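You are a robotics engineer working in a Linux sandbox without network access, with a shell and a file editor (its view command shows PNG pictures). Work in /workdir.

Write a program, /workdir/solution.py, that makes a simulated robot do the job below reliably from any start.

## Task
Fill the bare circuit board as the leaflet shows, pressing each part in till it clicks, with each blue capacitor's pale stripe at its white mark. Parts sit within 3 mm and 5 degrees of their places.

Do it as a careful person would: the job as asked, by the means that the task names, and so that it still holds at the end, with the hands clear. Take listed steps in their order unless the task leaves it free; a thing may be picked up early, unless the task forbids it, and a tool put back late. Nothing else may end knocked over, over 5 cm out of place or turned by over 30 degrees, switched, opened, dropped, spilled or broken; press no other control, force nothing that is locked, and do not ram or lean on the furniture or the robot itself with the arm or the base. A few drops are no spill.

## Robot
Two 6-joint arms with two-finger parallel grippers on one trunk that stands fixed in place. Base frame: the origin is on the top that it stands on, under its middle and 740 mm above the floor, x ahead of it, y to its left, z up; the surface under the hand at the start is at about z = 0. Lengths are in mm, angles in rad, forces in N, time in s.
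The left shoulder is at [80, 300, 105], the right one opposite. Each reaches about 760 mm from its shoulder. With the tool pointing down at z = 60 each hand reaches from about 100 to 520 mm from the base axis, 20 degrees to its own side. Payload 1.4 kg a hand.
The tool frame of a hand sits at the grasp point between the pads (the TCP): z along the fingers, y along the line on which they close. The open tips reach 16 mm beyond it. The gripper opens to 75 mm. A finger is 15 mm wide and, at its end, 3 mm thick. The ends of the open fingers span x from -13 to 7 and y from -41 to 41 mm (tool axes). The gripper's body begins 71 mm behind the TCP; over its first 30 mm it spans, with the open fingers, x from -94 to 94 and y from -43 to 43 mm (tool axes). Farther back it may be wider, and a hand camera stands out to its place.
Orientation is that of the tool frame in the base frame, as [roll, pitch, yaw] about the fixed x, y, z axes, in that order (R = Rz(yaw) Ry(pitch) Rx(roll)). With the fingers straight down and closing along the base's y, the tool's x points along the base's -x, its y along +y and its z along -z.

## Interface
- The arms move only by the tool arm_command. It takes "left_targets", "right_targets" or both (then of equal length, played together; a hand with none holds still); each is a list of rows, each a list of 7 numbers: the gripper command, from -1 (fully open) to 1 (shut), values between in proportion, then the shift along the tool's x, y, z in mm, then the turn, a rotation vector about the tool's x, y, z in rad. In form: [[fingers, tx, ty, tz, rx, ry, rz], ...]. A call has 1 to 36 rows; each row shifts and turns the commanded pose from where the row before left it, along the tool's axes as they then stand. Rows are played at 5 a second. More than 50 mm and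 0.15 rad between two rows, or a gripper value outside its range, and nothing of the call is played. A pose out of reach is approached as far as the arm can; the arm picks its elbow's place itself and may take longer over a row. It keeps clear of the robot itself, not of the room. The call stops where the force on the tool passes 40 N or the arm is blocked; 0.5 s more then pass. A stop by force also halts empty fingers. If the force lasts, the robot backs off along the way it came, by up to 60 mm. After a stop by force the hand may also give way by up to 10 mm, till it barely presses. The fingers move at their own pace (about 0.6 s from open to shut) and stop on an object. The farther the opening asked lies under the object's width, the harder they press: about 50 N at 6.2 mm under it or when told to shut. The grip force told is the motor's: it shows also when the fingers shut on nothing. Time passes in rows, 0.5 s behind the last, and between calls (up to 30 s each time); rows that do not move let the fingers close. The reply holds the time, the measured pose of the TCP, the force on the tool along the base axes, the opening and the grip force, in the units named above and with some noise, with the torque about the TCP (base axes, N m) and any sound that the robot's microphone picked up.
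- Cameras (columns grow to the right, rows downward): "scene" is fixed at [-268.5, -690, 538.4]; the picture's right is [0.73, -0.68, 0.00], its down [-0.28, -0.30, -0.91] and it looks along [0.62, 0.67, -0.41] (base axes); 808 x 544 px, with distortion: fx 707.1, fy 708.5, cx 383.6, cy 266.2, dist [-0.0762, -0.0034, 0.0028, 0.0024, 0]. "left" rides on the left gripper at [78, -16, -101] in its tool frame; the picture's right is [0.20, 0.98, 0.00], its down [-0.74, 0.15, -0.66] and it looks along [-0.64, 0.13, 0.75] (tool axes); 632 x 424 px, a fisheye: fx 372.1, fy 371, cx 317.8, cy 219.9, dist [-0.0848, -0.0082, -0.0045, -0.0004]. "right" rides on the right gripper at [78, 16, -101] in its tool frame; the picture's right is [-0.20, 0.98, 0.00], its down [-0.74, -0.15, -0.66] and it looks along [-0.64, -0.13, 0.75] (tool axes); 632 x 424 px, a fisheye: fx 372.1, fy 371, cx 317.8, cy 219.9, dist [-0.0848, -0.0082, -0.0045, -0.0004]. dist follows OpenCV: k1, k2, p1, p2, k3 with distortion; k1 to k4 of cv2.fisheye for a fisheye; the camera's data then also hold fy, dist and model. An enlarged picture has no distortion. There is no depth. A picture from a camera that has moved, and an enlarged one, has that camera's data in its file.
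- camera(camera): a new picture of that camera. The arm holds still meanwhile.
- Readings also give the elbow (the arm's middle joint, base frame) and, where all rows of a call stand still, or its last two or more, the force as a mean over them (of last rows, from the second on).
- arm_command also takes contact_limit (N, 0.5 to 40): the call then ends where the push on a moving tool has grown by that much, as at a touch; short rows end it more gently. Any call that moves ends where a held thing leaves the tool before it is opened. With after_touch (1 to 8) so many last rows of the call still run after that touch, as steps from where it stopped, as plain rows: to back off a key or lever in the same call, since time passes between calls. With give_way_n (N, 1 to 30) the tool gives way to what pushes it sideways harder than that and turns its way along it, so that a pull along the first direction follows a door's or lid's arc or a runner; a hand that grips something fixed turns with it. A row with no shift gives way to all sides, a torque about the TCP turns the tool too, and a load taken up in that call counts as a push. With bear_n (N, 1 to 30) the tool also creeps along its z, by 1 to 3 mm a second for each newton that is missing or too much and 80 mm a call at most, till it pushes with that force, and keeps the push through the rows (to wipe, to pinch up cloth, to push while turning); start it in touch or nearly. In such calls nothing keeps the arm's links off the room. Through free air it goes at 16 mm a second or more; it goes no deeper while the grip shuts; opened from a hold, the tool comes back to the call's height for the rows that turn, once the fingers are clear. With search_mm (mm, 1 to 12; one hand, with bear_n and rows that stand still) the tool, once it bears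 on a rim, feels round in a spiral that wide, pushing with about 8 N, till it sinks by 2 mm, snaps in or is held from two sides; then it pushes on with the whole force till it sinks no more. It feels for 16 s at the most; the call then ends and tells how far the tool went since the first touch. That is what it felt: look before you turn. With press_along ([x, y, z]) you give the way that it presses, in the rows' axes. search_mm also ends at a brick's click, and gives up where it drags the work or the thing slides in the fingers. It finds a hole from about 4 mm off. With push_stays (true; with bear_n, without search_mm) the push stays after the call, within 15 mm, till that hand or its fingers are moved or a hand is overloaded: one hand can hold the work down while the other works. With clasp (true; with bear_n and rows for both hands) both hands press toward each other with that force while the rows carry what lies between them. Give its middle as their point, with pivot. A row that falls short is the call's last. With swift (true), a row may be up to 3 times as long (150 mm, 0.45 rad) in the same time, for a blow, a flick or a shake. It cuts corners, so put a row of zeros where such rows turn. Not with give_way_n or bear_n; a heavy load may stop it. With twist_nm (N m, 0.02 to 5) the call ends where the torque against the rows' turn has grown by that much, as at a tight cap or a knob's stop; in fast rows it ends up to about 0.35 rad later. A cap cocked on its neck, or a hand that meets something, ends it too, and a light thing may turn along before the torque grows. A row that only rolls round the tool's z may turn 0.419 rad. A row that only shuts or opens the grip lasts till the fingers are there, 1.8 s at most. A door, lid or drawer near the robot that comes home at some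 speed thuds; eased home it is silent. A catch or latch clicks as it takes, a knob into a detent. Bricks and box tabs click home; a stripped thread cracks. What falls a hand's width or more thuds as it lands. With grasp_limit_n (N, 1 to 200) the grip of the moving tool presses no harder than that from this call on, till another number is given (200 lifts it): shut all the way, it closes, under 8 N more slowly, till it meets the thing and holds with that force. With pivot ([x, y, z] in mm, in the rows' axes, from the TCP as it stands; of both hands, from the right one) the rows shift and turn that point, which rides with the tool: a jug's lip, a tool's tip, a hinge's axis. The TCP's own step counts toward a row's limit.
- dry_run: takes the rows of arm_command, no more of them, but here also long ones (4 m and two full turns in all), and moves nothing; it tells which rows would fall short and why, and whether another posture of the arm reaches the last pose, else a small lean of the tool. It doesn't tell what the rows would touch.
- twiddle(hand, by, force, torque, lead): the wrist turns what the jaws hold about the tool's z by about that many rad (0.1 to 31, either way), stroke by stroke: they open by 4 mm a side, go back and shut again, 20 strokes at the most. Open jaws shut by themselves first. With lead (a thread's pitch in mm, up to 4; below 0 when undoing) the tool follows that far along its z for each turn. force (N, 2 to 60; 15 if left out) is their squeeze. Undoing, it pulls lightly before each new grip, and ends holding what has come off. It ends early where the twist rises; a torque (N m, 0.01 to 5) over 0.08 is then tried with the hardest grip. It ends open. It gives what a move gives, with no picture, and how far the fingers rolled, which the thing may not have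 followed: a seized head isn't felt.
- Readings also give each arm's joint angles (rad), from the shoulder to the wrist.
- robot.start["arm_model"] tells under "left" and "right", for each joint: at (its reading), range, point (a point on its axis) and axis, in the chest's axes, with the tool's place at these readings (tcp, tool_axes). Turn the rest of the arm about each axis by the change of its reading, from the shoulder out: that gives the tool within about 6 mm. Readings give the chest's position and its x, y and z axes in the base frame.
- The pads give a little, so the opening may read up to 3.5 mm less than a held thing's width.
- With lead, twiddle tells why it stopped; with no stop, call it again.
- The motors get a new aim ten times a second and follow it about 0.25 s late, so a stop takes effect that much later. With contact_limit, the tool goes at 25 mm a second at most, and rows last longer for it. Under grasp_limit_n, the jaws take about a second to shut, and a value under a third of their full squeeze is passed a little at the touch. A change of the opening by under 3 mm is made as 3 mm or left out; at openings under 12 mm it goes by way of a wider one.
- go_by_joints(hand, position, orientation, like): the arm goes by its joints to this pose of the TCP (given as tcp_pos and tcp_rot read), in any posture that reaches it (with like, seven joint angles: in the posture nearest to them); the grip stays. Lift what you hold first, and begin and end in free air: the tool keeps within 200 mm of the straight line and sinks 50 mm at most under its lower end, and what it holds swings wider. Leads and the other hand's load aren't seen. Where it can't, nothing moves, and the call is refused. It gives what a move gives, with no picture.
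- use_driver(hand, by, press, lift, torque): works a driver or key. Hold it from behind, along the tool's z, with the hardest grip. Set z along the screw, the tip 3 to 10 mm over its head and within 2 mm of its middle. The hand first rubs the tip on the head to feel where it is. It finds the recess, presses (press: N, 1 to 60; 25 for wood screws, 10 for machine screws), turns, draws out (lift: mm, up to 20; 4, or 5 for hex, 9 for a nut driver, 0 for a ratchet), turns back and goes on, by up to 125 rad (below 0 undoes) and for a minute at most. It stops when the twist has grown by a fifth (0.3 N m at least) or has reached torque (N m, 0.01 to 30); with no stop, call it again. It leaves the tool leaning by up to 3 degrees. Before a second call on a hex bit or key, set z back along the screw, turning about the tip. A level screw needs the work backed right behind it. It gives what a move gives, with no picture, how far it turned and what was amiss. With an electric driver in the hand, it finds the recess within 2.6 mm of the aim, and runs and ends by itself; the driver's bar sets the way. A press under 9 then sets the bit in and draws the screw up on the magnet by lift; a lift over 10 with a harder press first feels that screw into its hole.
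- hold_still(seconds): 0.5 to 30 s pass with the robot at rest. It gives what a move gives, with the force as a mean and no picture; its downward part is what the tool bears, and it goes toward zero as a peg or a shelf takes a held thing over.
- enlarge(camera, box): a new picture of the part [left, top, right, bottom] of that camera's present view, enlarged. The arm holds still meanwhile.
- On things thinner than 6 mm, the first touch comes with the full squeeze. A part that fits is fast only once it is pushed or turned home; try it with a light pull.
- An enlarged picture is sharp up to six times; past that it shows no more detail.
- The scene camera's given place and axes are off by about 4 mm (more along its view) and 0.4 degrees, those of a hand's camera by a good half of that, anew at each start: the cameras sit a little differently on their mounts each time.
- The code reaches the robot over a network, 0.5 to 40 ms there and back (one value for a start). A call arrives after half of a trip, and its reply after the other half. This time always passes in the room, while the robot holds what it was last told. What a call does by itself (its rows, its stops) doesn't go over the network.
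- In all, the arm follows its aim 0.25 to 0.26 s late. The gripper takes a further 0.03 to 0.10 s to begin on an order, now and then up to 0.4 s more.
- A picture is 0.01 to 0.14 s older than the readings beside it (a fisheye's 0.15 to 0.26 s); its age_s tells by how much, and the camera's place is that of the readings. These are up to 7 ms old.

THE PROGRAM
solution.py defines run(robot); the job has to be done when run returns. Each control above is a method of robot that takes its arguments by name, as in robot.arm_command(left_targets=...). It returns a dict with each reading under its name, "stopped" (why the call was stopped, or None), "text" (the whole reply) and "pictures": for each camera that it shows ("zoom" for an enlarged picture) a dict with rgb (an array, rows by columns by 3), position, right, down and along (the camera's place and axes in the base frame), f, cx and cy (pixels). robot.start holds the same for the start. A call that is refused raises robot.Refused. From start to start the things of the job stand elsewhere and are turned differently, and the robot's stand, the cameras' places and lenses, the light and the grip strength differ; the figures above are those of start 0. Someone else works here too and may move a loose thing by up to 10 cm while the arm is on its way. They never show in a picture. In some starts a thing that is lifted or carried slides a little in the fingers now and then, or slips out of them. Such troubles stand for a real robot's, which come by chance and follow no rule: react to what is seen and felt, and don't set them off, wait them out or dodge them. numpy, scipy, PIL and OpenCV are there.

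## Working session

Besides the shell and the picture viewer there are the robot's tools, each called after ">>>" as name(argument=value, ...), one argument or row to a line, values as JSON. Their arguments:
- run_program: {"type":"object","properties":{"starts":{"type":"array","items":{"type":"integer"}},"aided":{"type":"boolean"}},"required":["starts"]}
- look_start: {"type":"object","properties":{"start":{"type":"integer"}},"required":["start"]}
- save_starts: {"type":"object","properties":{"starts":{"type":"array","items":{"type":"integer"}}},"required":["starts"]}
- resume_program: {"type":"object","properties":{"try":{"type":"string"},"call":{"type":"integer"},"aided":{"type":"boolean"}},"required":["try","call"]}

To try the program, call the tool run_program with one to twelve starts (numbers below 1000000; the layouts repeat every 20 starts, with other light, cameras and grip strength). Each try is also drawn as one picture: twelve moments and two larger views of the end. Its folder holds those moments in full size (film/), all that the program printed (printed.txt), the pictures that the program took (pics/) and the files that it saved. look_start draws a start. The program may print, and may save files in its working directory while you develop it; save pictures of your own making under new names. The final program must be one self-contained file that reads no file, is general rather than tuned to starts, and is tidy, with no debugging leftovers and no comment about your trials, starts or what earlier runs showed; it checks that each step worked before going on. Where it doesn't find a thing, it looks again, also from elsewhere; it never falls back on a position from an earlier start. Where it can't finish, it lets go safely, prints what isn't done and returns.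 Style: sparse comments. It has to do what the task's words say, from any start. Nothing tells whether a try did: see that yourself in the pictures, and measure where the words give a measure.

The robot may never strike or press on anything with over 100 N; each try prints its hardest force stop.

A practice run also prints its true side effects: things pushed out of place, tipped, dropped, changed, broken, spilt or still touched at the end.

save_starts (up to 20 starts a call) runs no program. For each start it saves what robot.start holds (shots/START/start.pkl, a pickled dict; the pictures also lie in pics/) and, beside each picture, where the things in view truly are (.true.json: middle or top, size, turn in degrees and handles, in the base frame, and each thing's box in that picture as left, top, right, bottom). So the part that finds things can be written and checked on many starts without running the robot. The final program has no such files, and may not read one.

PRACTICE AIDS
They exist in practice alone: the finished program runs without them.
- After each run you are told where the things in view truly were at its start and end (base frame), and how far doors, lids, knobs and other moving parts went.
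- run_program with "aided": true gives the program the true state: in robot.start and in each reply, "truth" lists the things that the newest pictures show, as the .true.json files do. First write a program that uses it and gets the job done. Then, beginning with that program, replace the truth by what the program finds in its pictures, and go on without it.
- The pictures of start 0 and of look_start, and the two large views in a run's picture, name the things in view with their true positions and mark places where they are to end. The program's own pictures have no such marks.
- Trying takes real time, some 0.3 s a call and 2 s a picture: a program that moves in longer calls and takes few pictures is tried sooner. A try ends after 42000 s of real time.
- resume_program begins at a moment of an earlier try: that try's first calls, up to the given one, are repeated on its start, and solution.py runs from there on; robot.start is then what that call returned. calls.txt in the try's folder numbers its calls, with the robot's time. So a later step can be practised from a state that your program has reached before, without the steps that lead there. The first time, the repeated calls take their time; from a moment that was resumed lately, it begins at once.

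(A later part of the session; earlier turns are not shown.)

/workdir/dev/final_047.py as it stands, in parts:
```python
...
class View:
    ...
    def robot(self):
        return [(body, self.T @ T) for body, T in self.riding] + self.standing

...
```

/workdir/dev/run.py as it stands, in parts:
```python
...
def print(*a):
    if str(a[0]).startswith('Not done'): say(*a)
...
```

View /workdir/dev/order_048.png

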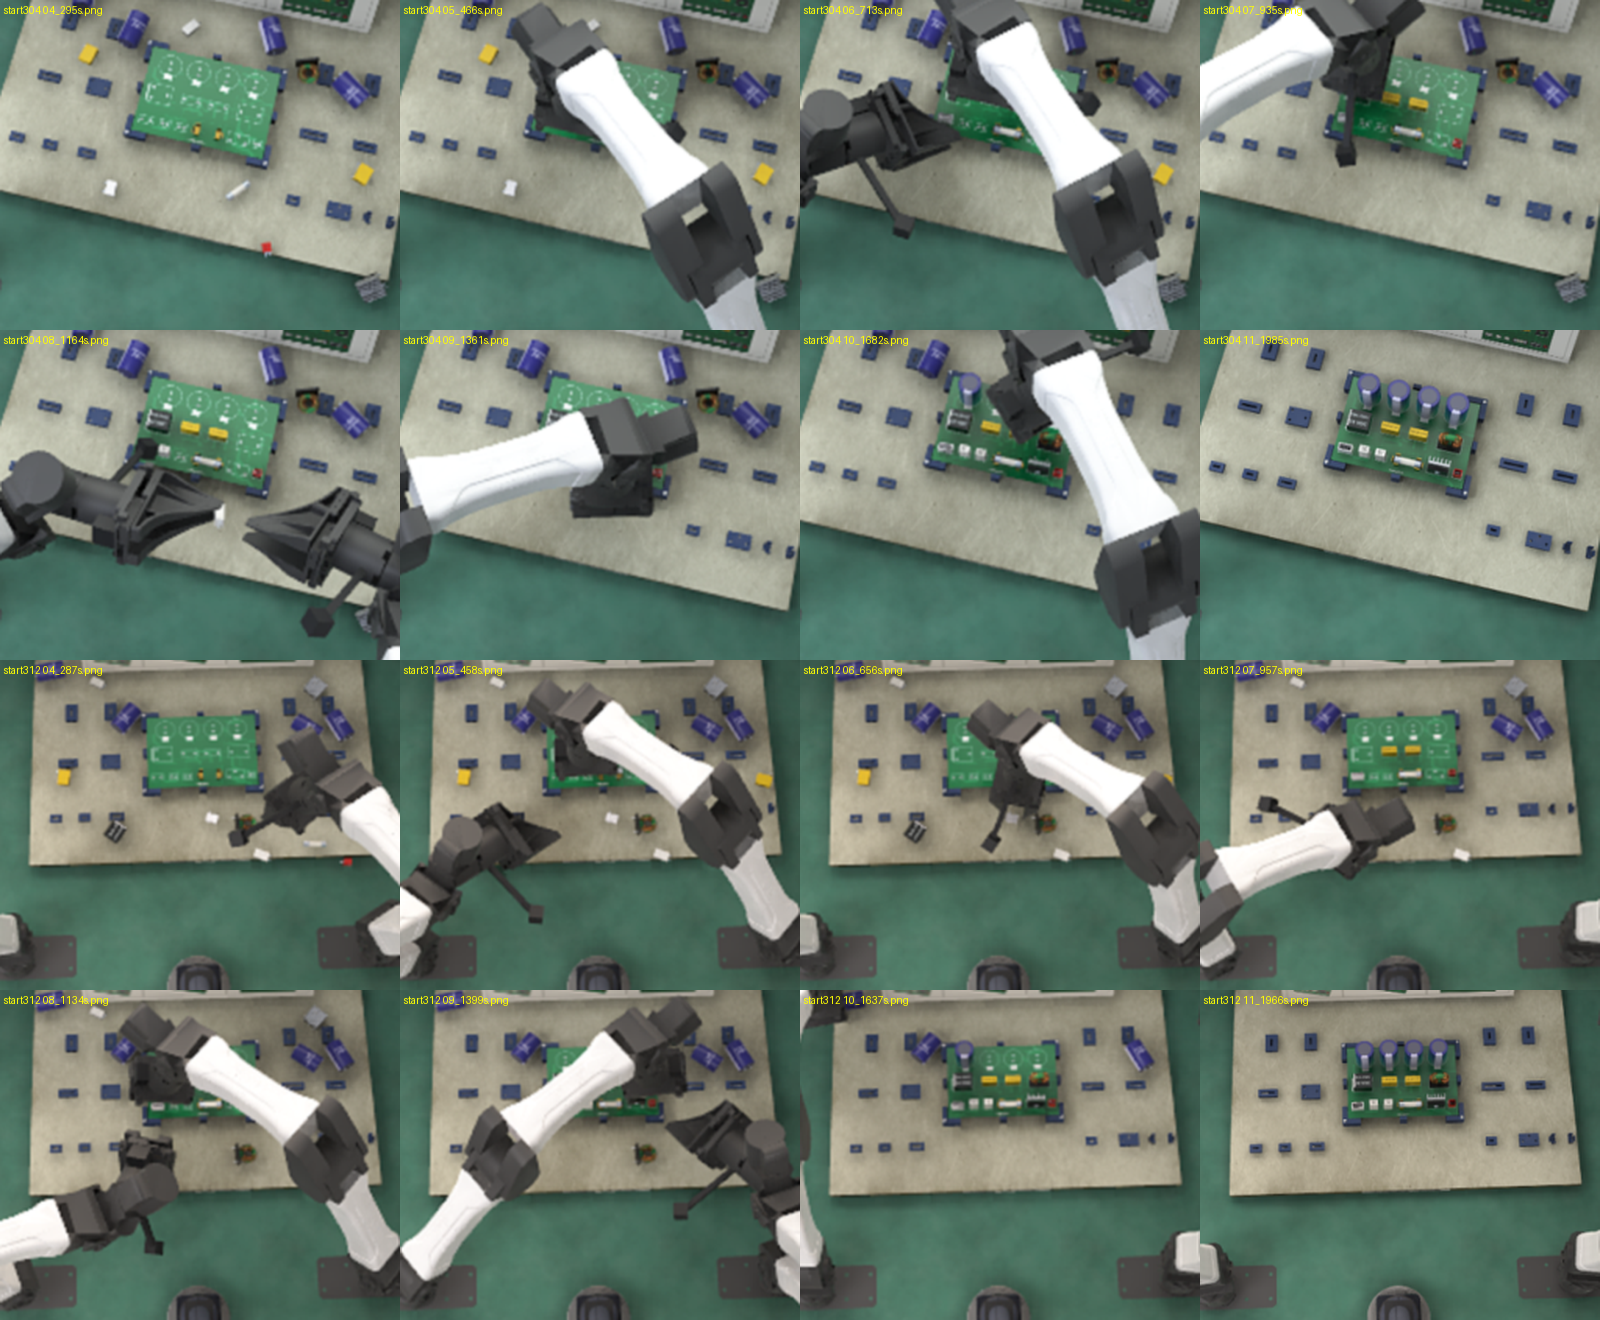

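```bash
cd /workdir && sed -n 1140,1215p solution.py; grep -n "bear_n\|search_mm\|contact_limit\|click" solution.py; grep -n "#" solution.py | head -40
```

```text
    def hand_balls(self, opening, thin=1):
        fingers = finger_pairs(opening)[::thin]
        return np.concatenate([fingers, self.palm_balls[:, :3]]), np.r_[np.zeros(len(fingers)), self.palm_balls[:, 3]]

    def body_gap(self, q, scene, most=15.):
        """Room that the links have in the scene, and that the hand has from its own arm."""
        frames = link_frames(self.true_joints(q, self.errors))
        balls = np.concatenate([apply(self.stand @ T, points) for T, points in zip(frames, LINK_BALLS)], -2)
        gap = clearance(scene, balls, 52, most)
        points, radii = self.hand_balls(40, 5)
        for body, T in zip(LINKS[:2], (frames[0] @ shift(-20), frames[1])):
            gap = np.minimum(gap, clearance([(body, np.eye(4))], apply(inv(T) @ frames[-1], points), radii + 10, most))
        return gap

    def told_balls(self, q):
        """Middles and radii of balls round the links and the hand, where the readings have them."""
        *links, tool = (self.foot @ T for T in link_frames(q))
        hand = np.r_[[(0, 0, 12, 8), (-25, 0, -30, 18)], self.palm_balls[[0, 4, 12, 25, 29, 30, 31, -1]]]
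        middles = np.concatenate([apply(T, points) for T, points in zip(links + [tool], LINK_BALLS + [hand[:, :3]])], -2)
        return middles, np.r_[np.full(middles.shape[-2] - len(hand), 52), hand[:, 3]]

    def berth(self, q, others):
        """Room beyond what the controller keeps between the arms, at worst over the other's postures; it lets only the hands meet."""
        (mine, radii), (theirs, _) = self.told_balls(q), self.other.told_balls(np.array(others))
        reach = np.where(np.maximum.outer(radii, radii) < 52, -np.inf, np.add.outer(radii, radii) + 20)
        return np.min([(norm(mine[..., None, :] - balls) - reach).min((-1, -2)) for balls in theirs], 0)

    def gap(self, q, scene, most=15., as_now=True):
        points, radii = self.hand_balls(max(self.opening, self.width) if as_now else 40)
        if self.load and as_now:
            extra = apply(self.load.grip, self.load.kind.points)
            points, radii = np.concatenate([points, extra]), np.r_[radii, np.zeros(len(extra))]
        gap = np.minimum(clearance(scene, apply(self.tool_at(q), points), radii, most), self.body_gap(q, scene, most))
        return np.minimum(gap, self.berth(q, [self.other.q, self.other.aim])) if as_now else gap

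    # -- moving

    def play(self, qs, **options):
        """Send joint positions as rows."""
        qs = densify([self.aim, *np.clip(qs, LOW + .002, HIGH - .002)], 46, .142)
        for at in range(0, len(qs), 36):
            chunk, rows, command = qs[at:at + 36], [], self.command
            for T in forward(chunk):
                # The controller rounds each row, so the next row makes up for it.
                step = log6(inv(command) @ T)
                rows.append([1 - 2 * self.opening / OPEN, *step[:3].round(1).tolist(), *step[3:].round(4).tolist()])
                command = command @ exp6(rows[-1][1:])
            reply = self.robot.arm_command(**{self.name + '_targets': rows}, **options)
            short = re.search(r'out of reach\D*(\d*)', reply['text'])
            for q in chunk[:-1] if not (reply['stopped'] or short) else []:
                self.turn_motors(np.clip(self.motors, q - 2 * STICTION, q + 2 * STICTION))
            self.note(reply)
            self.other.note(reply)
            passed, self.aim, self.command = [self.aim, *chunk], chunk[-1], command
            if reply['stopped']:
                for arm in (self, self.other):
                    arm.halt_at(arm.motors)
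                raise Setback(f"the {self.name} arm stopped: {reply['stopped']}")
            if short:
                row = min(int(short[1] or 0), len(chunk))
                way = np.linspace(*passed[row - 1:row + 1], 20) if row else [self.motors]
                self.halt_at(min(way, key=lambda q: norm(q - self.motors)))
                raise Balked(f'the {self.name} arm could not reach')

    def halt_at(self, q):
        self.aim, self.command, self.adrift = q, forward(q), True

    def reset_command(self):
        """After a stop or many rows the commanded pose is known only roughly; this sets it outright."""
        T = self.foot @ self.command
        with contextlib.suppress(self.robot.Refused):
            reply = self.robot.go_by_joints(hand=self.name, position=T[:3, 3].tolist(), like=list(self.joints),
                                            orientation=Rotation.from_matrix(T[:3, :3]).as_euler('xyz').tolist())
            self.note(reply)
            self.other.note(reply)
            self.adrift = False
1050:        self.motors, self.q, self.clicks = None, None, 0
1066:        self.clicks += bool(re.search('heard.*(snap|click)', reply.get('text', '')))
2093:    def press(self, arm, part, miss, fixes, clicks):
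2094:        """Push straight down, harder and harder, till the part clicks; tells whether its pins were in their holes."""
2104:                if arm.clicks > clicks:
2149:        kind, clicks, pecks, forced, slides, fit = part.kind, arm.clicks, 0, 0, 0, None
2170:            if miss.entered or miss.in_line and not forced or arm.clicks > clicks:
2171:                entered = self.press(arm, part, miss, fixes, clicks)
2172:                if arm.clicks > clicks:
2196:        """Press on the top of a part that stands in its place but has not clicked."""
2202:        arm, clicks, tool = leg.giver, leg.giver.clicks, T @ leg.first.G
2211:        self.press(arm, part, Misfit(part.kind, T, T), {}, clicks)
2212:        if arm.clicks > clicks:
21:# ---------------------------------------------------------------- poses
89:# ---------------------------------------------------------------- shapes
244:# ---------------------------------------------------------------- the kit
366:# ---------------------------------------------------------------- the robot's build
471:# ---------------------------------------------------------------- pictures
687:# ---------------------------------------------------------------- parts in pictures
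689:# Each paint's colours under white balance: runs from a dark to a light shade, with their spread and share.
945:# The paints that give a thing away, the kinds that it may then be, and its rough radius.
977:# ---------------------------------------------------------------- the arms
984:# The errors of an arm: its joints' offsets, its camera's mount, the controller's own correction, its sag, and its foot's place.
1076:    # -- where things truly are
1127:    # -- what the arm takes up
1175:    # -- moving
1183:                # The controller rounds each row, so the next row makes up for it.
1310:    # -- looking
1342:# ---------------------------------------------------------------- grips
1431:# ---------------------------------------------------------------- finding the parts
1641:# ---------------------------------------------------------------- planning
1838:# ---------------------------------------------------------------- handling a part
2051:            # One of the two cameras should face the stripe.
2129:            # The pads and the joints' play give, so the readings run ahead of the pins.
2166:                # A part that is held askew jams; let go for a moment, it settles into its holes.
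2237:# ---------------------------------------------------------------- the job
```

```bash
cd /workdir && sed -n 2090,2236p solution.py; grep -n "suppress\|except " solution.py; ls runs/047_start306/pics | wc -l; ls runs/047_start306/pics | tail -3; wc -l runs/047_start306/calls.txt; grep -n go_by runs/047_start306/calls.txt | awk '{printf "%s(%s) ", $1,$2}' | sed 's/[0-9]*://g'
```

```text
        rise = [arm.q + mm * lift for mm in (0, 4, 9, 13)] if height < PIN + 3 else []
        arm.play(rise + [top, top] + [aim + mm * lift for mm in (18, 17, 14, 11, 9, 7.2, 5.4, 4, 2.7, 1.6, .7, 0, 0)])

    def press(self, arm, part, miss, fixes, clicks):
        """Push straight down, harder and harder, till the part clicks; tells whether its pins were in their holes."""
        tool, base, trim, entered = arm.tool, arm.q, np.zeros(6), miss.entered
        foot = apply(part.grip, feet(part.kind).mean(0))
        push = pressing(base, foot)
        with contextlib.suppress(Setback):
            for force in PRESSES:
                if force == PRESSES[2]:
                    self.dismiss(arm.other, fixes)
                aim = base + force * push + trim
                arm.play([*np.linspace(arm.aim, aim, 6)[1:], aim])
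                if arm.clicks > clicks:
                    break
                flex = force * push * FLEX
                bent = arm.tool_at(arm.q - flex)
                if force == PRESSES[1] and not entered:
                    fit = self.gauge(arm, part, miss.goal, {**fixes, arm: fixes[arm] @ bent @ inv(arm.tool)})
                    entered = fit and Misfit(part.kind, fit.T, miss.goal).entered
                    if not entered:
                        break
                sunk = np.clip(apply(tool, foot) - apply(bent, foot), 0, 7)[Z]
                base = arm.joints_for(shift(z=-sunk) @ tool) + flex
                trim[3:] += .7 * (base - arm.q)[3:]
        arm.play([*np.linspace(arm.aim, arm.q + 2 * push, 8)[1:], arm.q])
        return entered

    def slide(self, arm, part, T, miss, hardest):
        """Draw the pins over the board towards their holes, harder and harder, till they sink in or have passed them."""
        foot, start = apply(part.grip, feet(part.kind).mean(0)), arm.tool
        target = miss.goal @ inv(T) @ start
        begin, end = apply(start, foot), apply(target, foot) + PIN * UP
        way, pull = unit((end - begin) * (1, 1, 0)), np.zeros(3)
        base = arm.joints_for(pose(position=begin - apply(target, foot)) @ target)
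        for _ in np.arange(0, hardest, .4):
            push = pressing(base, foot, pull - BEARING * UP)
            arm.play([base + push] * 2)
            # The pads and the joints' play give, so the readings run ahead of the pins.
            left = end - apply(arm.tool_at(arm.q - push * FLEX), foot) + .6 * pull
            if left[Z] > 1 or left @ way < -.8:
                break
            pull += .4 * unit(left * (1, 1, 0) + 1.5 * way)
        arm.play([arm.q + BEARING * pressing(base, foot)] * 2)

    def comes_free(self, arm, part, miss, fixes):
        """Raise the pins just off the board. If they stick at their holes the board comes along, and they go back down."""
        tool, down, foot = arm.tool, arm.q, apply(part.grip, feet(part.kind).mean(0))
        for rise in (1.6, 2.6):
            arm.settle(shift(z=rise) @ tool, foot, .5)
            fit = self.gauge(arm, part, miss.goal, fixes)
            if fit and Misfit(part.kind, fit.T, miss.goal).height > max(miss.height + .8, PIN + .5):
                return True
        arm.play([down + BEARING * pressing(down, foot)] * 4)
        return False

    def drive_home(self, arm, part, goal, fixes):
        """Set the part down lightly, see by how much it misses, and try again till it can be pressed in."""
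        kind, clicks, pecks, forced, slides, fit = part.kind, arm.clicks, 0, 0, 0, None
        aim = arm.joints_for(inv(fixes[arm]) @ shift(z=PIN + 1) @ goal @ inv(part.grip))
        self.peck(arm, aim, PIN + 9)
        landed = arm.q
        while True:
            fit = self.gauge(arm, part, goal, fixes) or forced and fit
            if not fit:
                self.watch(arm, part, goal, fixes)
                fit = self.gauge(arm, part, goal, fixes)
            if not fit:
                raise Setback(f'the {kind.name} was not seen over its place')
            self.note_grip(arm, part, inv(fixes[arm]) @ fit.each[0])
            miss, tool = Misfit(kind, fit.T, goal), arm.tool
            goal = miss.goal
            if miss.entered and forced:
                if forced > 3 or forced > 2 and miss.height < .5:
                    return fit.T, miss.height < .5
                # A part that is held askew jams; let go for a moment, it settles into its holes.
                arm.set_opening(max(arm.width + 6, 12))
                arm.set_opening(0)
            scatter = .06 * max(pecks - 4, 0)
            if miss.entered or miss.in_line and not forced or arm.clicks > clicks:
                entered = self.press(arm, part, miss, fixes, clicks)
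                if arm.clicks > clicks:
                    return goal, True
                if entered:
                    forced += 1
                    self.watch(arm, part, goal, fixes)
                    continue
                scatter = .5
            if miss.at_rim and slides < 11 and (slides % 3 < 2 and miss.near or not self.comes_free(arm, part, miss, fixes)):
                self.slide(arm, part, fit.T, miss, min(3.4 + .6 * slides, 7.5))
                slides += 1
                continue
            if pecks == 12:
                self.mishaps.append((arm, arm.tool))
                raise Setback(f'the {kind.name} did not go into its place')
            if miss.angle > .4 or not len(self.holds(arm, part, goal, part.hold, True, 2)):
                raise Setback(f'the {kind.name} has shifted in the fingers')
            motion = shift(*RANDOM.normal(0, scatter, 2), miss.height) @ goal @ inv(fit.T)
            aim = aim + (arm.joints_for(motion @ tool) - landed) * (1 if pecks < 2 else .75)
            above = Misfit(kind, arm.tool_at(aim) @ inv(tool) @ fit.T, goal).height
            aim = arm.joints_for(shift(z=(PIN - PECK_DEPTH if miss.aside < 6 else PIN + 1) - above) @ arm.tool_at(aim))
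            self.peck(arm, aim, miss.height)
            landed, pecks, forced, slides = arm.q, pecks + 1, 0, 0

    def push_home(self, part, goal):
        """Press on the top of a part that stands in its place but has not clicked."""
        T = pose(position=part.middle - part.kind.middle)
        options = {arm: self.holds(arm, part, T, pokes_on(part.kind), True, .7) for arm in self.arms}
        leg = cheapest(Leg(pokes.cost[0], arm, pokes[0], T) for arm, pokes in options.items() if len(pokes))
        if not leg:
            raise Setback(f'there is no way to press on the {part.kind.name}')
        arm, clicks, tool = leg.giver, leg.giver.clicks, T @ leg.first.G
        self.make_room(arm)
        arm.set_opening(0)
        self.come_down(arm, shift(z=12) @ tool)
        tool = inv(self.fix_of(arm)) @ tool
        arm.glide(shift(z=3) @ tool)
        arm.settle(shift(z=3) @ tool, TIP * UP)
        arm.glide(shift(z=-1) @ tool)
        part.grip = inv(leg.first.G)
        self.press(arm, part, Misfit(part.kind, T, T), {}, clicks)
        if arm.clicks > clicks:
            part.T, part.fast = goal, True
        self.mishaps.append((arm, tool))
        self.withdraw(arm)
        if not part.fast and not self.track(part, part.T, [self.zoom(arm, part, part.T)], sureness(T, (1, 1, 2), .03), True):
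            self.seated.remove(part)
            self.forget(part, part.middle)
            raise Setback(f'the {part.kind.name} has come out of its place')

    def insert(self, arm, part, leg):
        self.make_room(arm)
        self.come_down(arm, shift(z=PIN + 10) @ leg.goal @ inv(part.grip))
        fixes = {arm: self.fix_of(arm)}
        self.watch(arm, part, leg.goal, fixes)
        part.T, part.fast = self.drive_home(arm, part, leg.goal, fixes)
        part.place = leg.place
        self.seated.append(part)
        self.let_go(arm)
        self.dismiss(arm.other, fixes)
        self.withdraw(arm)
        for _ in range(2):
            if not part.fast:
                self.push_home(part, leg.goal)


1210:        with contextlib.suppress(self.robot.Refused):
1293:            except Balked:
1475:        except Setback:
1904:        except Setback:
1987:            except Setback:
2063:        with contextlib.suppress(Setback):
2069:        with contextlib.suppress(Setback):
2098:        with contextlib.suppress(Setback):
2347:            with contextlib.suppress(Setback):
2365:        except troubles as trouble:
2367:            with contextlib.suppress(*troubles):
556
988_zoom.png
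999_zoom.json
999_zoom.png
1044 runs/047_start306/calls.txt
4(6.0) 6(9.0) 50(138.6) 91(236.4) 141(340.8) 179(425.1) 209(485.0) 241(544.9) 256(576.5) 282(631.5) 306(674.6) 321(703.9) 352(756.0) 371(797.0) 405(847.6) 422(879.4) 468(945.2) 526(1071.2) 553(1109.3) 560(1123.7) 562(1129.0) 596(1177.7) 638(1235.5) 645(1250.2) 671(1291.9) 686(1325.9) 722(1385.4) 741(1412.9) 748(1432.3) 778(1480.7) 818(1535.1) 857(1606.2) 872(1639.3) 907(1700.9) 931(1741.5) 964(1795.5) 1037(1883.8) 1044(1898.3) 
```

```bash
cd /workdir && grep -n "PRESSES *=\|PRESSES,.*=" solution.py; python - <<'E'
import glob
for d in ['runs/047_start306']:
    L=[l.split() for l in open(d+'/calls.txt')]
    t=[0]+[float(l[1]) for l in L]
    s=''
    for i,l in enumerate(L):
        dt=t[i+1]-t[i]
        k=l[3]
        if k=='go_by_joints': s+=f'\n[{l[0]}] J{dt:.1f} '
        elif k=='arm_command': s+=f'{dt:.1f} '
        else: s+=k[0]+' '
    print('\n'.join(s.split('\n')[4:]))
E
```

```text
1843:PRESSES = (6, 11, 16, 21, 26, 30, 34)
[91] J0.7 5.3 e 3.3 e 3.4 e 3.6 e 5.8 e 3.5 e 3.5 e 4.3 e 3.9 e 2.7 e 4.3 e 4.3 e 2.9 e 3.4 e 4.4 e 3.7 e 3.8 e 2.7 e 5.3 e 5.3 e 2.5 e 4.6 e 4.3 e 5.2 e 6.3 
[141] J0.8 2.5 e 4.3 e 2.5 e 4.1 e 5.0 e 3.2 e 4.0 e 6.8 e 3.1 e 2.8 e 5.2 e 3.2 e 5.6 e 3.6 e 3.4 e 5.2 e 5.3 e 2.9 e 10.1 
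[179] J0.8 3.4 e 2.1 0.9 1.0 1.6 1.7 2.0 e 7.6 2.0 c 6.9 c 3.7 e e 5.2 e e 5.0 e e 5.1 e e 2.4 1.8 6.2 
[209] J0.8 1.7 1.8 2.3 1.6 2.0 10.3 e 2.0 0.9 1.0 1.5 1.0 0.9 1.8 2.0 e 7.0 3.7 e e 2.3 1.0 0.9 1.4 0.9 1.0 1.7 1.8 2.2 e 4.3 
[241] J0.8 4.2 1.9 c 6.9 c 3.8 e e 3.9 e e 2.1 1.7 6.0 
[256] J0.8 1.7 2.2 1.7 2.0 8.7 e 1.9 1.0 0.9 1.6 0.9 1.0 0.9 1.0 1.7 2.0 e 8.7 1.9 1.0 1.3 1.8 2.0 e 8.3 
[282] J0.7 5.2 e 2.0 0.9 1.0 0.9 1.0 1.5 1.8 1.9 e 7.9 3.8 e e 2.1 1.5 1.0 1.7 1.8 2.1 e 4.0 
[306] J0.7 5.2 2.0 c 5.9 c 3.8 e e 4.0 e e 2.1 1.8 3.6 
[321] J0.7 1.8 1.7 2.2 1.7 2.0 7.0 e 1.9 1.5 1.8 1.9 e 3.2 3.8 e e 2.1 1.0 0.9 1.2 0.9 1.6 0.9 1.0 0.9 1.8 1.7 2.2 e 4.4 
[352] J0.7 4.6 1.9 c 9.4 1.0 c 3.8 e e 4.6 e e 2.8 1.7 e e 8.9 1.2 
[371] J0.7 1.8 1.7 2.2 1.8 1.9 3.1 e 1.9 1.0 0.9 1.0 1.5 1.8 2.0 e 2.9 4.0 e e 2.4 0.9 1.0 0.9 1.0 0.9 1.6 0.9 1.0 1.7 1.8 2.1 e 3.9 
[405] J0.8 4.7 1.9 c 6.2 c 3.9 e e 4.5 e e 2.8 1.7 e e 4.8 
[422] J0.8 1.7 1.8 2.1 1.6 2.0 4.7 e 1.7 1.0 0.9 1.0 1.8 0.9 0.9 1.8 2.0 e 2.1 1.9 c 6.0 c 3.8 e e 5.0 e e 1.5 0.9 1.0 1.0 0.9 1.0 0.9 1.0 0.9 1.0 e e 2.2 1.8 e e 5.6 
[468] J0.7 1.8 1.7 2.2 1.5 2.0 17.1 e 2.0 1.5 2.5 c 6.0 c 2.3 c 7.1 c 4.5 c 2.4 e 3.8 e 3.6 e 15.2 e 1.9 1.0 0.9 1.0 0.9 1.4 0.9 1.8 2.0 e 9.3 1.0 3.8 e e 2.2 1.0 1.0 0.9 1.0 0.9 1.8 0.9 1.0 0.9 1.8 1.5 2.2 e 4.8 
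[526] J0.7 4.9 1.9 c 4.0 c 3.7 e e 4.5 e e 1.8 1.0 0.9 1.0 0.9 1.1 0.9 1.0 0.9 1.0 e e 2.7 1.7 3.0 
[553] J0.7 1.8 1.0 2.1 1.6 2.0 5.2 
[560] J0.7 4.6 
[562] J0.7 e 1.9 0.9 1.0 0.9 1.1 0.9 1.0 0.9 1.6 1.7 2.0 e 6.9 4.2 e e 2.1 0.9 1.0 0.9 1.0 0.9 1.6 0.9 1.0 0.9 1.0 2.1 1.8 2.2 e 4.4 
[596] J0.8 2.9 1.9 c 8.4 c 3.7 e e 5.2 e e 1.8 1.0 0.9 1.2 0.9 1.0 0.9 1.0 0.9 1.0 e e 1.8 0.9 1.0 0.9 1.0 0.9 1.0 0.9 1.0 0.9 1.0 e e 2.6 1.8 e e 7.8 
[638] J0.8 1.7 1.8 2.1 1.6 2.0 4.7 
[645] J0.8 3.4 e 2.0 1.0 0.9 1.6 1.7 2.0 e 4.1 5.6 e e 2.2 1.0 0.9 1.0 0.9 1.6 1.0 1.7 1.8 2.1 e 4.3 
[671] J0.8 4.3 1.9 c 7.5 c 3.8 e e 5.7 e e 3.0 1.8 4.9 
[686] J0.7 1.8 1.7 2.2 1.5 2.0 5.0 e 1.7 0.9 1.0 1.0 0.9 1.8 0.9 0.9 1.0 1.7 2.0 e 5.1 5.4 e e 2.3 0.9 2.0 0.9 1.0 0.9 1.0 1.7 1.8 2.1 e 5.2 
[722] J0.8 3.3 1.9 c 4.1 c 3.7 e e 1.9 1.0 0.9 1.0 0.9 e e 2.7 1.8 3.2 
[741] J0.7 1.8 1.7 2.2 1.7 2.0 9.3 
[748] J0.7 4.0 e 2.0 0.9 2.0 1.0 1.7 2.0 e 7.4 4.0 e e 2.3 0.9 1.0 0.9 2.0 0.9 1.0 0.9 1.0 0.9 1.0 1.7 1.8 2.1 e 3.9 
[778] J0.8 4.4 2.0 c 6.0 c 3.8 e e 5.4 e e 2.1 1.0 0.9 1.0 0.9 1.0 0.9 1.0 0.9 1.0 e e 1.9 0.9 1.0 0.9 1.0 0.9 1.0 0.9 1.0 0.9 1.0 e e 2.8 1.8 5.0 
[818] J0.7 1.8 1.8 2.2 1.7 2.0 11.7 e 2.0 0.9 1.0 1.9 1.0 0.9 1.0 0.9 1.0 1.0 1.7 2.0 e 8.0 4.4 e e 2.3 1.0 0.9 1.0 2.1 0.9 0.9 1.0 0.9 1.8 1.8 2.1 e 4.5 
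[857] J0.7 5.3 2.0 c 5.9 c 3.8 e e 5.4 e e 3.0 1.8 4.7 
[872] J0.8 1.7 1.8 2.2 1.5 2.0 8.9 e 2.0 0.9 1.0 0.9 1.0 1.9 1.0 1.0 1.7 2.0 e 5.7 4.2 e e 2.4 0.9 1.0 0.9 1.0 1.9 1.0 1.7 1.6 2.1 e 4.7 
[907] J0.7 5.1 1.9 c 7.3 c 3.8 e e 2.1 1.0 0.9 1.0 0.9 1.0 0.9 1.0 0.9 1.0 e e 2.8 1.7 6.2 
[931] J0.8 1.7 2.2 1.7 2.0 4.1 e 1.8 0.9 1.0 1.9 1.0 0.9 1.8 2.0 e 5.9 3.8 e e 2.7 0.9 1.0 0.9 1.8 0.9 1.2 0.9 1.8 1.7 2.2 e 4.4 
[964] J0.7 5.0 1.9 c 6.5 c 3.8 e e 2.2 1.0 0.9 1.0 0.9 1.0 1.0 0.9 e e 2.1 1.0 0.9 1.0 0.9 1.0 0.9 1.0 0.9 1.0 0.9 e e 1.9 0.9 1.0 0.9 1.0 e e 5.3 e e 5.5 e e 2.1 0.9 1.0 0.9 1.0 0.9 1.0 0.9 1.0 0.9 e e 2.0 0.9 1.0 0.9 1.0 0.9 1.0 0.9 1.0 1.1 1.1 e e 2.7 1.7 5.3 
[1037] J0.7 1.8 1.7 2.4 2.1 2.0 3.8 
[1044] J0.7 
```

```bash
cd /workdir && cmp solution.py dev/final_047.py
cat > solution.py <<'E'
def run(robot):
    print(robot.start.get('stopped'))
    print(robot.start.get('text'))
E
```

```text
(no output)
```

>>> resume_program(
  try="047_start306",
  call=555,
)

```text
start 306: the program ran to its end; ended at 1112 s after 0 calls; force stops 1, the hardest at 40 N; side effects: cb resistor1 is still touched; picture: runs/049_start306/film.png
truly, at the start (base frame, mm): cartridge fuse middle [468.0, -18.0, 20.0], turned -68.0 degrees; white header middle [446.0, 118.0, 20.0], turned 22.0 degrees; red header middle [318.0, -200.0, 20.0], turned 17.0 degrees; film capacitor middle [296.0, 255.0, 21.0], turned -18.0 degrees; film capacitor middle [382.0, -168.0, 21.0], turned 136.0 degrees; power relay middle [407.0, 182.0, 28.0], turned -84.0 degrees; cement resistor middle [150.0, -77.0, 7.0], turned 157.0 degrees; cement resistor middle [194.0, -29.0, 20.0], turned 97.0 degrees; finned rectifier middle [225.0, 110.0, 23.0], turned -103.0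 degrees; ring choke middle [453.0, -268.0, 24.0], turned -113.0 degrees; electrolytic capacitor middle [380.0, 280.0, 31.0], turned 140.0 degrees; electrolytic capacitor middle [486.0, 173.0, 31.0], turned -21.0 degrees; electrolytic capacitor middle [439.0, -169.0, 30.0], turned -74.0 degrees; electrolytic capacitor middle [410.0, -251.0, 31.0], turned 2.0 degrees; bare board middle [353.0, 30.0, 38.0], turned -90.0 degrees; board kit pallet middle [443.0, 30.0, 20.0], turned -90.0 degrees
truly, at the end (base frame, mm): cartridge fuse middle [307.0, 17.0, 42.0], turned 90.0 degrees; white header middle [307.0, 108.0, 37.0], turned 90.0 degrees; film capacitor middle [349.0, 12.0, 41.0], turned 90.0 degrees; film capacitor middle [349.0, 51.0, 41.0], turned 90.0 degrees; power relay middle [349.0, 98.0, 41.0], turned -90.0 degrees; cement resistor middle [150.0, -77.0, 7.0], turned 157.0 degrees; cement resistor middle [307.0, 79.0, 43.0], turned 92.0 degrees; finned rectifier middle [225.0, 110.0, 23.0], turned -103.0 degrees; ring choke middle [453.0, -268.0, 24.0], turned -113.0 degrees; electrolytic capacitor middle [380.0, 280.0, 31.0], turned 140.0 degrees; electrolytic capacitor middle [486.0, 173.0, 31.0], turned -21.0 degrees; electrolytic capacitor middle [439.0, -169.0, 30.0], turned -74.0 degrees; electrolytic capacitor middle [410.0, -251.0, 31.0], turned 2.0 degrees; bare board middle [353.0, 30.0, 38.0], turned -90.0 degrees; board kit pallet middle [443.0, 30.0, 20.0], turned -90.0 degrees; leaflet middle [614.0, 30.0, 148.0], turned -90.0 degrees
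stopped in row 3 (right hand): the force on the tool passed its limit at 40 N (the readings are from after the stop); the commanded pose is now the measured one
time_s: 1112.1
left_tcp_pos: [425.1, 341.9, 262.8]
left_tcp_rot: [-3.136, 0.745, -3.021]
left_contact_force: [0.5, 0.7, -0.3]
left_ft_torque: [-0.03, 0.0, 0.01]
left_width: 21.8
left_finger_force: 0.2
left_joint angles: [-0.115, -0.056, 0.0, 1.457, 0.993, 1.569, 0.003]
left_elbow: [65.0, 301.1, 369.0]
right_tcp_pos: [305.8, 76.3, 62.7]
right_tcp_rot: [3.131, 0.293, -1.56]
right_contact_force: [-0.6, 0.7, 2.0]
right_ft_torque: [-0.11, 0.02, -0.07]
right_width: 9.0
right_finger_force: 59.6
right_joint angles: [0.981, 0.632, 0.0, 1.223, 1.047, 1.398, -0.579]
right_elbow: [158.1, -154.1, 318.1]
right joints allow a turn about the tool's z of: [2.793, -1.396]
chest position: [-0.2, 0.2, 104.9]
chest axes: [[1.0, 0.0, 0.0], [0.0, 1.0, 0.0], [0.0, 0.0, 1.0]]
heard: snap
stops so far: 1, the hardest at 40 N
stopped in row 3 (right hand): the force on the tool passed its limit at 40 N (the readings are from after the stop); the commanded pose is now the measured one
```

```bash
cd /workdir && cp dev/final_047.py solution.py && cmp solution.py runs/048_start300/solution.py && wc -l solution.py
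```

```text
2413 solution.py
```

>>> run_program(
  starts=[301,302,305,309],
)

```text
start 301: the program ran to its end; ended at 2147 s after 1170 calls; force stops 0; side effects: none; picture: runs/050_start301/film.png
truly, at the start (base frame, mm): cartridge fuse middle [188.0, -53.0, 20.0], turned -143.0 degrees; white header middle [237.0, 112.0, 20.0], turned -170.0 degrees; red header middle [297.0, 52.0, 20.0], turned -162.0 degrees; film capacitor middle [395.0, 202.0, 21.0], turned 65.0 degrees; film capacitor middle [271.0, -387.0, 13.0], turned -9.0 degrees; power relay middle [222.0, -134.0, 28.0], turned -91.0 degrees; cement resistor middle [365.0, 169.0, 20.0], turned -153.0 degrees; cement resistor middle [399.0, 239.0, 12.0], turned 5.0 degrees; finned rectifier middle [232.0, -189.0, 24.0], turned -17.0 degrees; ring choke middle [236.0, 14.0, 25.0], turned -71.0 degrees; electrolytic capacitor middle [438.0, 160.0, 45.0], turned -90.0 degrees; electrolytic capacitor middle [466.0, 36.0, 31.0], turned 104.0 degrees; electrolytic capacitor middle [438.0, -230.0, 45.0], turned -90.0 degrees; electrolytic capacitor middle [473.0, -325.0, 31.0], turned -2.0 degrees; bare board middle [353.0, -70.0, 38.0], turned -90.0 degrees; board kit pallet middle [443.0, -70.0, 20.0], turned -90.0 degrees
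truly, at the end (base frame, mm): cartridge fuse middle [307.0, -82.0, 42.0], turned -90.0 degrees; white header middle [307.0, 8.0, 37.0], turned 90.0 degrees; red header middle [307.0, -154.0, 37.0], turned -90.0 degrees; film capacitor middle [349.0, -88.0, 41.0], turned -90.0 degrees; film capacitor middle [349.0, -48.0, 41.0], turned 90.0 degrees; power relay middle [349.0, -2.0, 41.0], turned -90.0 degrees; cement resistor middle [307.0, -20.0, 43.0], turned -90.0 degrees; cement resistor middle [307.0, -44.0, 43.0], turned 90.0 degrees; finned rectifier middle [309.0, -126.0, 47.0], turned -90.0 degrees; ring choke middle [349.0, -134.0, 49.0], turned 90.0 degrees; electrolytic capacitor middle [394.0, -7.0, 56.0], turned -90.0 degrees; electrolytic capacitor middle [395.0, -133.0, 56.0], turned -90.0 degrees; electrolytic capacitor middle [394.0, -91.0, 56.0], turned -90.0 degrees; electrolytic capacitor middle [394.0, -49.0, 56.0], turned -90.0 degrees; bare board middle [353.0, -70.0, 38.0], turned -90.0 degrees; leaflet middle [614.0, -70.0, 148.0], turned -90.0 degrees
the right arm stopped: stopped in row 7 (right hand): the held thing left the tool; the commanded pose is now the measured one
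the film capacitor has shifted in the fingers
the right arm stopped: stopped in row 13 (right hand): the held thing left the tool; the commanded pose is now the measured one
the left hand did not get hold of the capacitor
the capacitor is not where it was

start 302: the program ran to its end; ended at 2375 s after 1365 calls; force stops 0; side effects: none; picture: runs/050_start302/film.png
truly, at the start (base frame, mm): cartridge fuse middle [414.0, -446.0, 5.0], turned -150.0 degrees; white header middle [468.0, 193.0, 10.0], turned 174.0 degrees; red header middle [573.0, -393.0, 20.0], turned 179.0 degrees; film capacitor middle [345.0, 124.0, 21.0], turned 127.0 degrees; film capacitor middle [323.0, -331.0, 21.0], turned 12.0 degrees; power relay middle [279.0, 5.0, 28.0], turned -65.0 degrees; cement resistor middle [535.0, 33.0, 20.0], turned 84.0 degrees; finned rectifier middle [244.0, -268.0, 23.0], turned 142.0 degrees; ring choke middle [301.0, -170.0, 25.0], turned 50.0 degrees; electrolytic capacitor middle [436.0, 142.0, 31.0], turned 72.0 degrees; electrolytic capacitor middle [505.0, 76.0, 31.0], turned 106.0 degrees; electrolytic capacitor middle [537.0, -281.0, 31.0], turned 20.0 degrees; electrolytic capacitor middle [488.0, -398.0, 31.0], turned 5.0 degrees; bare board middle [403.0, -120.0, 38.0], turned -90.0 degrees; board kit pallet middle [493.0, -120.0, 20.0], turned -90.0 degrees; leaflet middle [664.0, -120.0, 148.0], turned -90.0 degrees
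truly, at the end (base frame, mm): cartridge fuse middle [357.0, -133.0, 42.0], turned -90.0 degrees; white header middle [357.0, -43.0, 37.0], turned 90.0 degrees; red header middle [356.0, -205.0, 37.0], turned -90.0 degrees; film capacitor middle [399.0, -99.0, 41.0], turned 90.0 degrees; film capacitor middle [399.0, -138.0, 41.0], turned -90.0 degrees; power relay middle [398.0, -53.0, 41.0], turned -90.0 degrees; cement resistor middle [357.0, -95.0, 43.0], turned 90.0 degrees; cement resistor middle [357.0, -70.0, 43.0], turned -90.0 degrees; finned rectifier middle [358.0, -177.0, 47.0], turned -90.0 degrees; ring choke middle [398.0, -185.0, 49.0], turned -91.0 degrees; electrolytic capacitor middle [444.0, -100.0, 56.0], turned -90.0 degrees; electrolytic capacitor middle [443.0, -184.0, 56.0], turned -90.0 degrees; electrolytic capacitor middle [444.0, -142.0, 56.0], turned -90.0 degrees; electrolytic capacitor middle [444.0, -58.0, 56.0], turned -90.0 degrees; bare board middle [403.0, -121.0, 38.0], turned -90.0 degrees; board kit pallet middle [493.0, -120.0, 20.0], turned -90.0 degrees
the resistor is not where it was
the resistor has shifted in the fingers
the resistor is not where it was
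the capacitor is not where it was
the right arm stopped: stopped in row 6 (right hand): the held thing left the tool; the commanded pose is now the measured one

start 305: the program ran to its end; ended at 2002 s after 1138 calls; force stops 0; side effects: none; picture: runs/050_start305/film.png
truly, at the start (base frame, mm): cartridge fuse middle [486.0, -225.0, 20.0], turned -123.0 degrees; white header middle [192.0, 131.0, 20.0], turned 174.0 degrees; red header middle [300.0, 2.0, 20.0], turned -58.0 degrees; film capacitor middle [288.0, 132.0, 21.0], turned -164.0 degrees; film capacitor middle [321.0, -391.0, 21.0], turned -167.0 degrees; power relay middle [254.0, 63.0, 28.0], turned 23.0 degrees; cement resistor middle [373.0, 106.0, 20.0], turned -155.0 degrees; cement resistor middle [207.0, -72.0, 20.0], turned -144.0 degrees; finned rectifier middle [237.0, -162.0, 23.0], turned 42.0 degrees; ring choke middle [270.0, -353.0, 27.0], turned 171.0 degrees; electrolytic capacitor middle [426.0, 67.0, 30.0], turned 99.0 degrees; electrolytic capacitor middle [382.0, 4.0, 30.0], turned -6.0 degrees; electrolytic capacitor middle [376.0, -347.0, 30.0], turned 41.0 degrees; electrolytic capacitor middle [456.0, -391.0, 31.0], turned -50.0 degrees; bare board middle [353.0, -120.0, 38.0], turned -90.0 degrees; board kit pallet middle [443.0, -120.0, 20.0], turned -90.0 degrees
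truly, at the end (base frame, mm): cartridge fuse middle [307.0, -133.0, 42.0], turned -90.0 degrees; white header middle [307.0, -42.0, 37.0], turned 90.0 degrees; red header middle [307.0, -204.0, 37.0], turned -90.0 degrees; film capacitor middle [349.0, -98.0, 41.0], turned 90.0 degrees; film capacitor middle [349.0, -138.0, 41.0], turned -90.0 degrees; power relay middle [349.0, -52.0, 41.0], turned -90.0 degrees; cement resistor middle [307.0, -94.0, 43.0], turned 90.0 degrees; cement resistor middle [307.0, -71.0, 43.0], turned 90.0 degrees; finned rectifier middle [308.0, -176.0, 47.0], turned -91.0 degrees; ring choke middle [349.0, -184.0, 49.0], turned 90.0 degrees; electrolytic capacitor middle [395.0, -57.0, 56.0], turned -90.0 degrees; electrolytic capacitor middle [394.0, -183.0, 56.0], turned -90.0 degrees; electrolytic capacitor middle [394.0, -99.0, 56.0], turned -90.0 degrees; electrolytic capacitor middle [394.0, -142.0, 56.0], turned -90.0 degrees; bare board middle [353.0, -120.0, 38.0], turned -90.0 degrees; leaflet middle [614.0, -120.0, 148.0], turned -90.0 degrees
the right arm stopped: stopped in row 19 (right hand): the held thing left the tool; the commanded pose is now the measured one
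the left arm stopped: stopped in row 5 (left hand): the held thing left the tool; the commanded pose is now the measured one
the capacitor is not where it was
the left arm stopped: stopped in row 6 (left hand): the held thing left the tool; the commanded pose is now the measured one
the right arm stopped: stopped in row 4 (right hand): the held thing left the tool; the commanded pose is now the measured one

start 309: the program ran to its end; ended at 2254 s after 1155 calls; force stops 0; side effects: none; picture: runs/050_start309/film.png
truly, at the start (base frame, mm): cartridge fuse middle [204.0, -201.0, 15.0], turned -1.0 degrees; white header middle [337.0, 301.0, 20.0], turned 99.0 degrees; red header middle [270.0, -197.0, 20.0], turned -89.0 degrees; film capacitor middle [433.0, 275.0, 21.0], turned -136.0 degrees; film capacitor middle [443.0, -260.0, 21.0], turned 121.0 degrees; power relay middle [437.0, 359.0, 16.0], turned -87.0 degrees; cement resistor middle [246.0, 218.0, 20.0], turned 150.0 degrees; cement resistor middle [227.0, 123.0, 20.0], turned -13.0 degrees; finned rectifier middle [354.0, -220.0, 23.0], turned -68.0 degrees; ring choke middle [217.0, -143.0, 25.0], turned 165.0 degrees; electrolytic capacitor middle [527.0, 300.0, 31.0], turned -1.0 degrees; electrolytic capacitor middle [445.0, 229.0, 31.0], turned 147.0 degrees; electrolytic capacitor middle [506.0, -87.0, 30.0], turned 96.0 degrees; electrolytic capacitor middle [599.0, -344.0, 16.0], turned 129.0 degrees; bare board middle [403.0, 30.0, 38.0], turned -90.0 degrees; board kit pallet middle [493.0, 30.0, 20.0], turned -90.0 degrees
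truly, at the end (base frame, mm): cartridge fuse middle [357.0, 18.0, 42.0], turned 90.0 degrees; white header middle [357.0, 108.0, 37.0], turned 89.0 degrees; red header middle [357.0, -54.0, 37.0], turned -90.0 degrees; film capacitor middle [399.0, 12.0, 41.0], turned -90.0 degrees; film capacitor middle [399.0, 52.0, 41.0], turned 90.0 degrees; power relay middle [399.0, 98.0, 41.0], turned -90.0 degrees; cement resistor middle [357.0, 80.0, 43.0], turned -90.0 degrees; cement resistor middle [357.0, 57.0, 43.0], turned 90.0 degrees; finned rectifier middle [358.0, -26.0, 47.0], turned -90.0 degrees; ring choke middle [399.0, -34.0, 49.0], turned -90.0 degrees; electrolytic capacitor middle [444.0, 9.0, 56.0], turned -90.0 degrees; electrolytic capacitor middle [444.0, -33.0, 56.0], turned -90.0 degrees; electrolytic capacitor middle [444.0, 93.0, 56.0], turned -90.0 degrees; electrolytic capacitor middle [444.0, 51.0, 56.0], turned -90.0 degrees; bare board middle [403.0, 30.0, 38.0], turned -90.0 degrees; board kit pallet middle [493.0, 30.0, 20.0], turned -90.0 degrees
the capacitor has shifted in the fingers
the capacitor has shifted in the fingers
```

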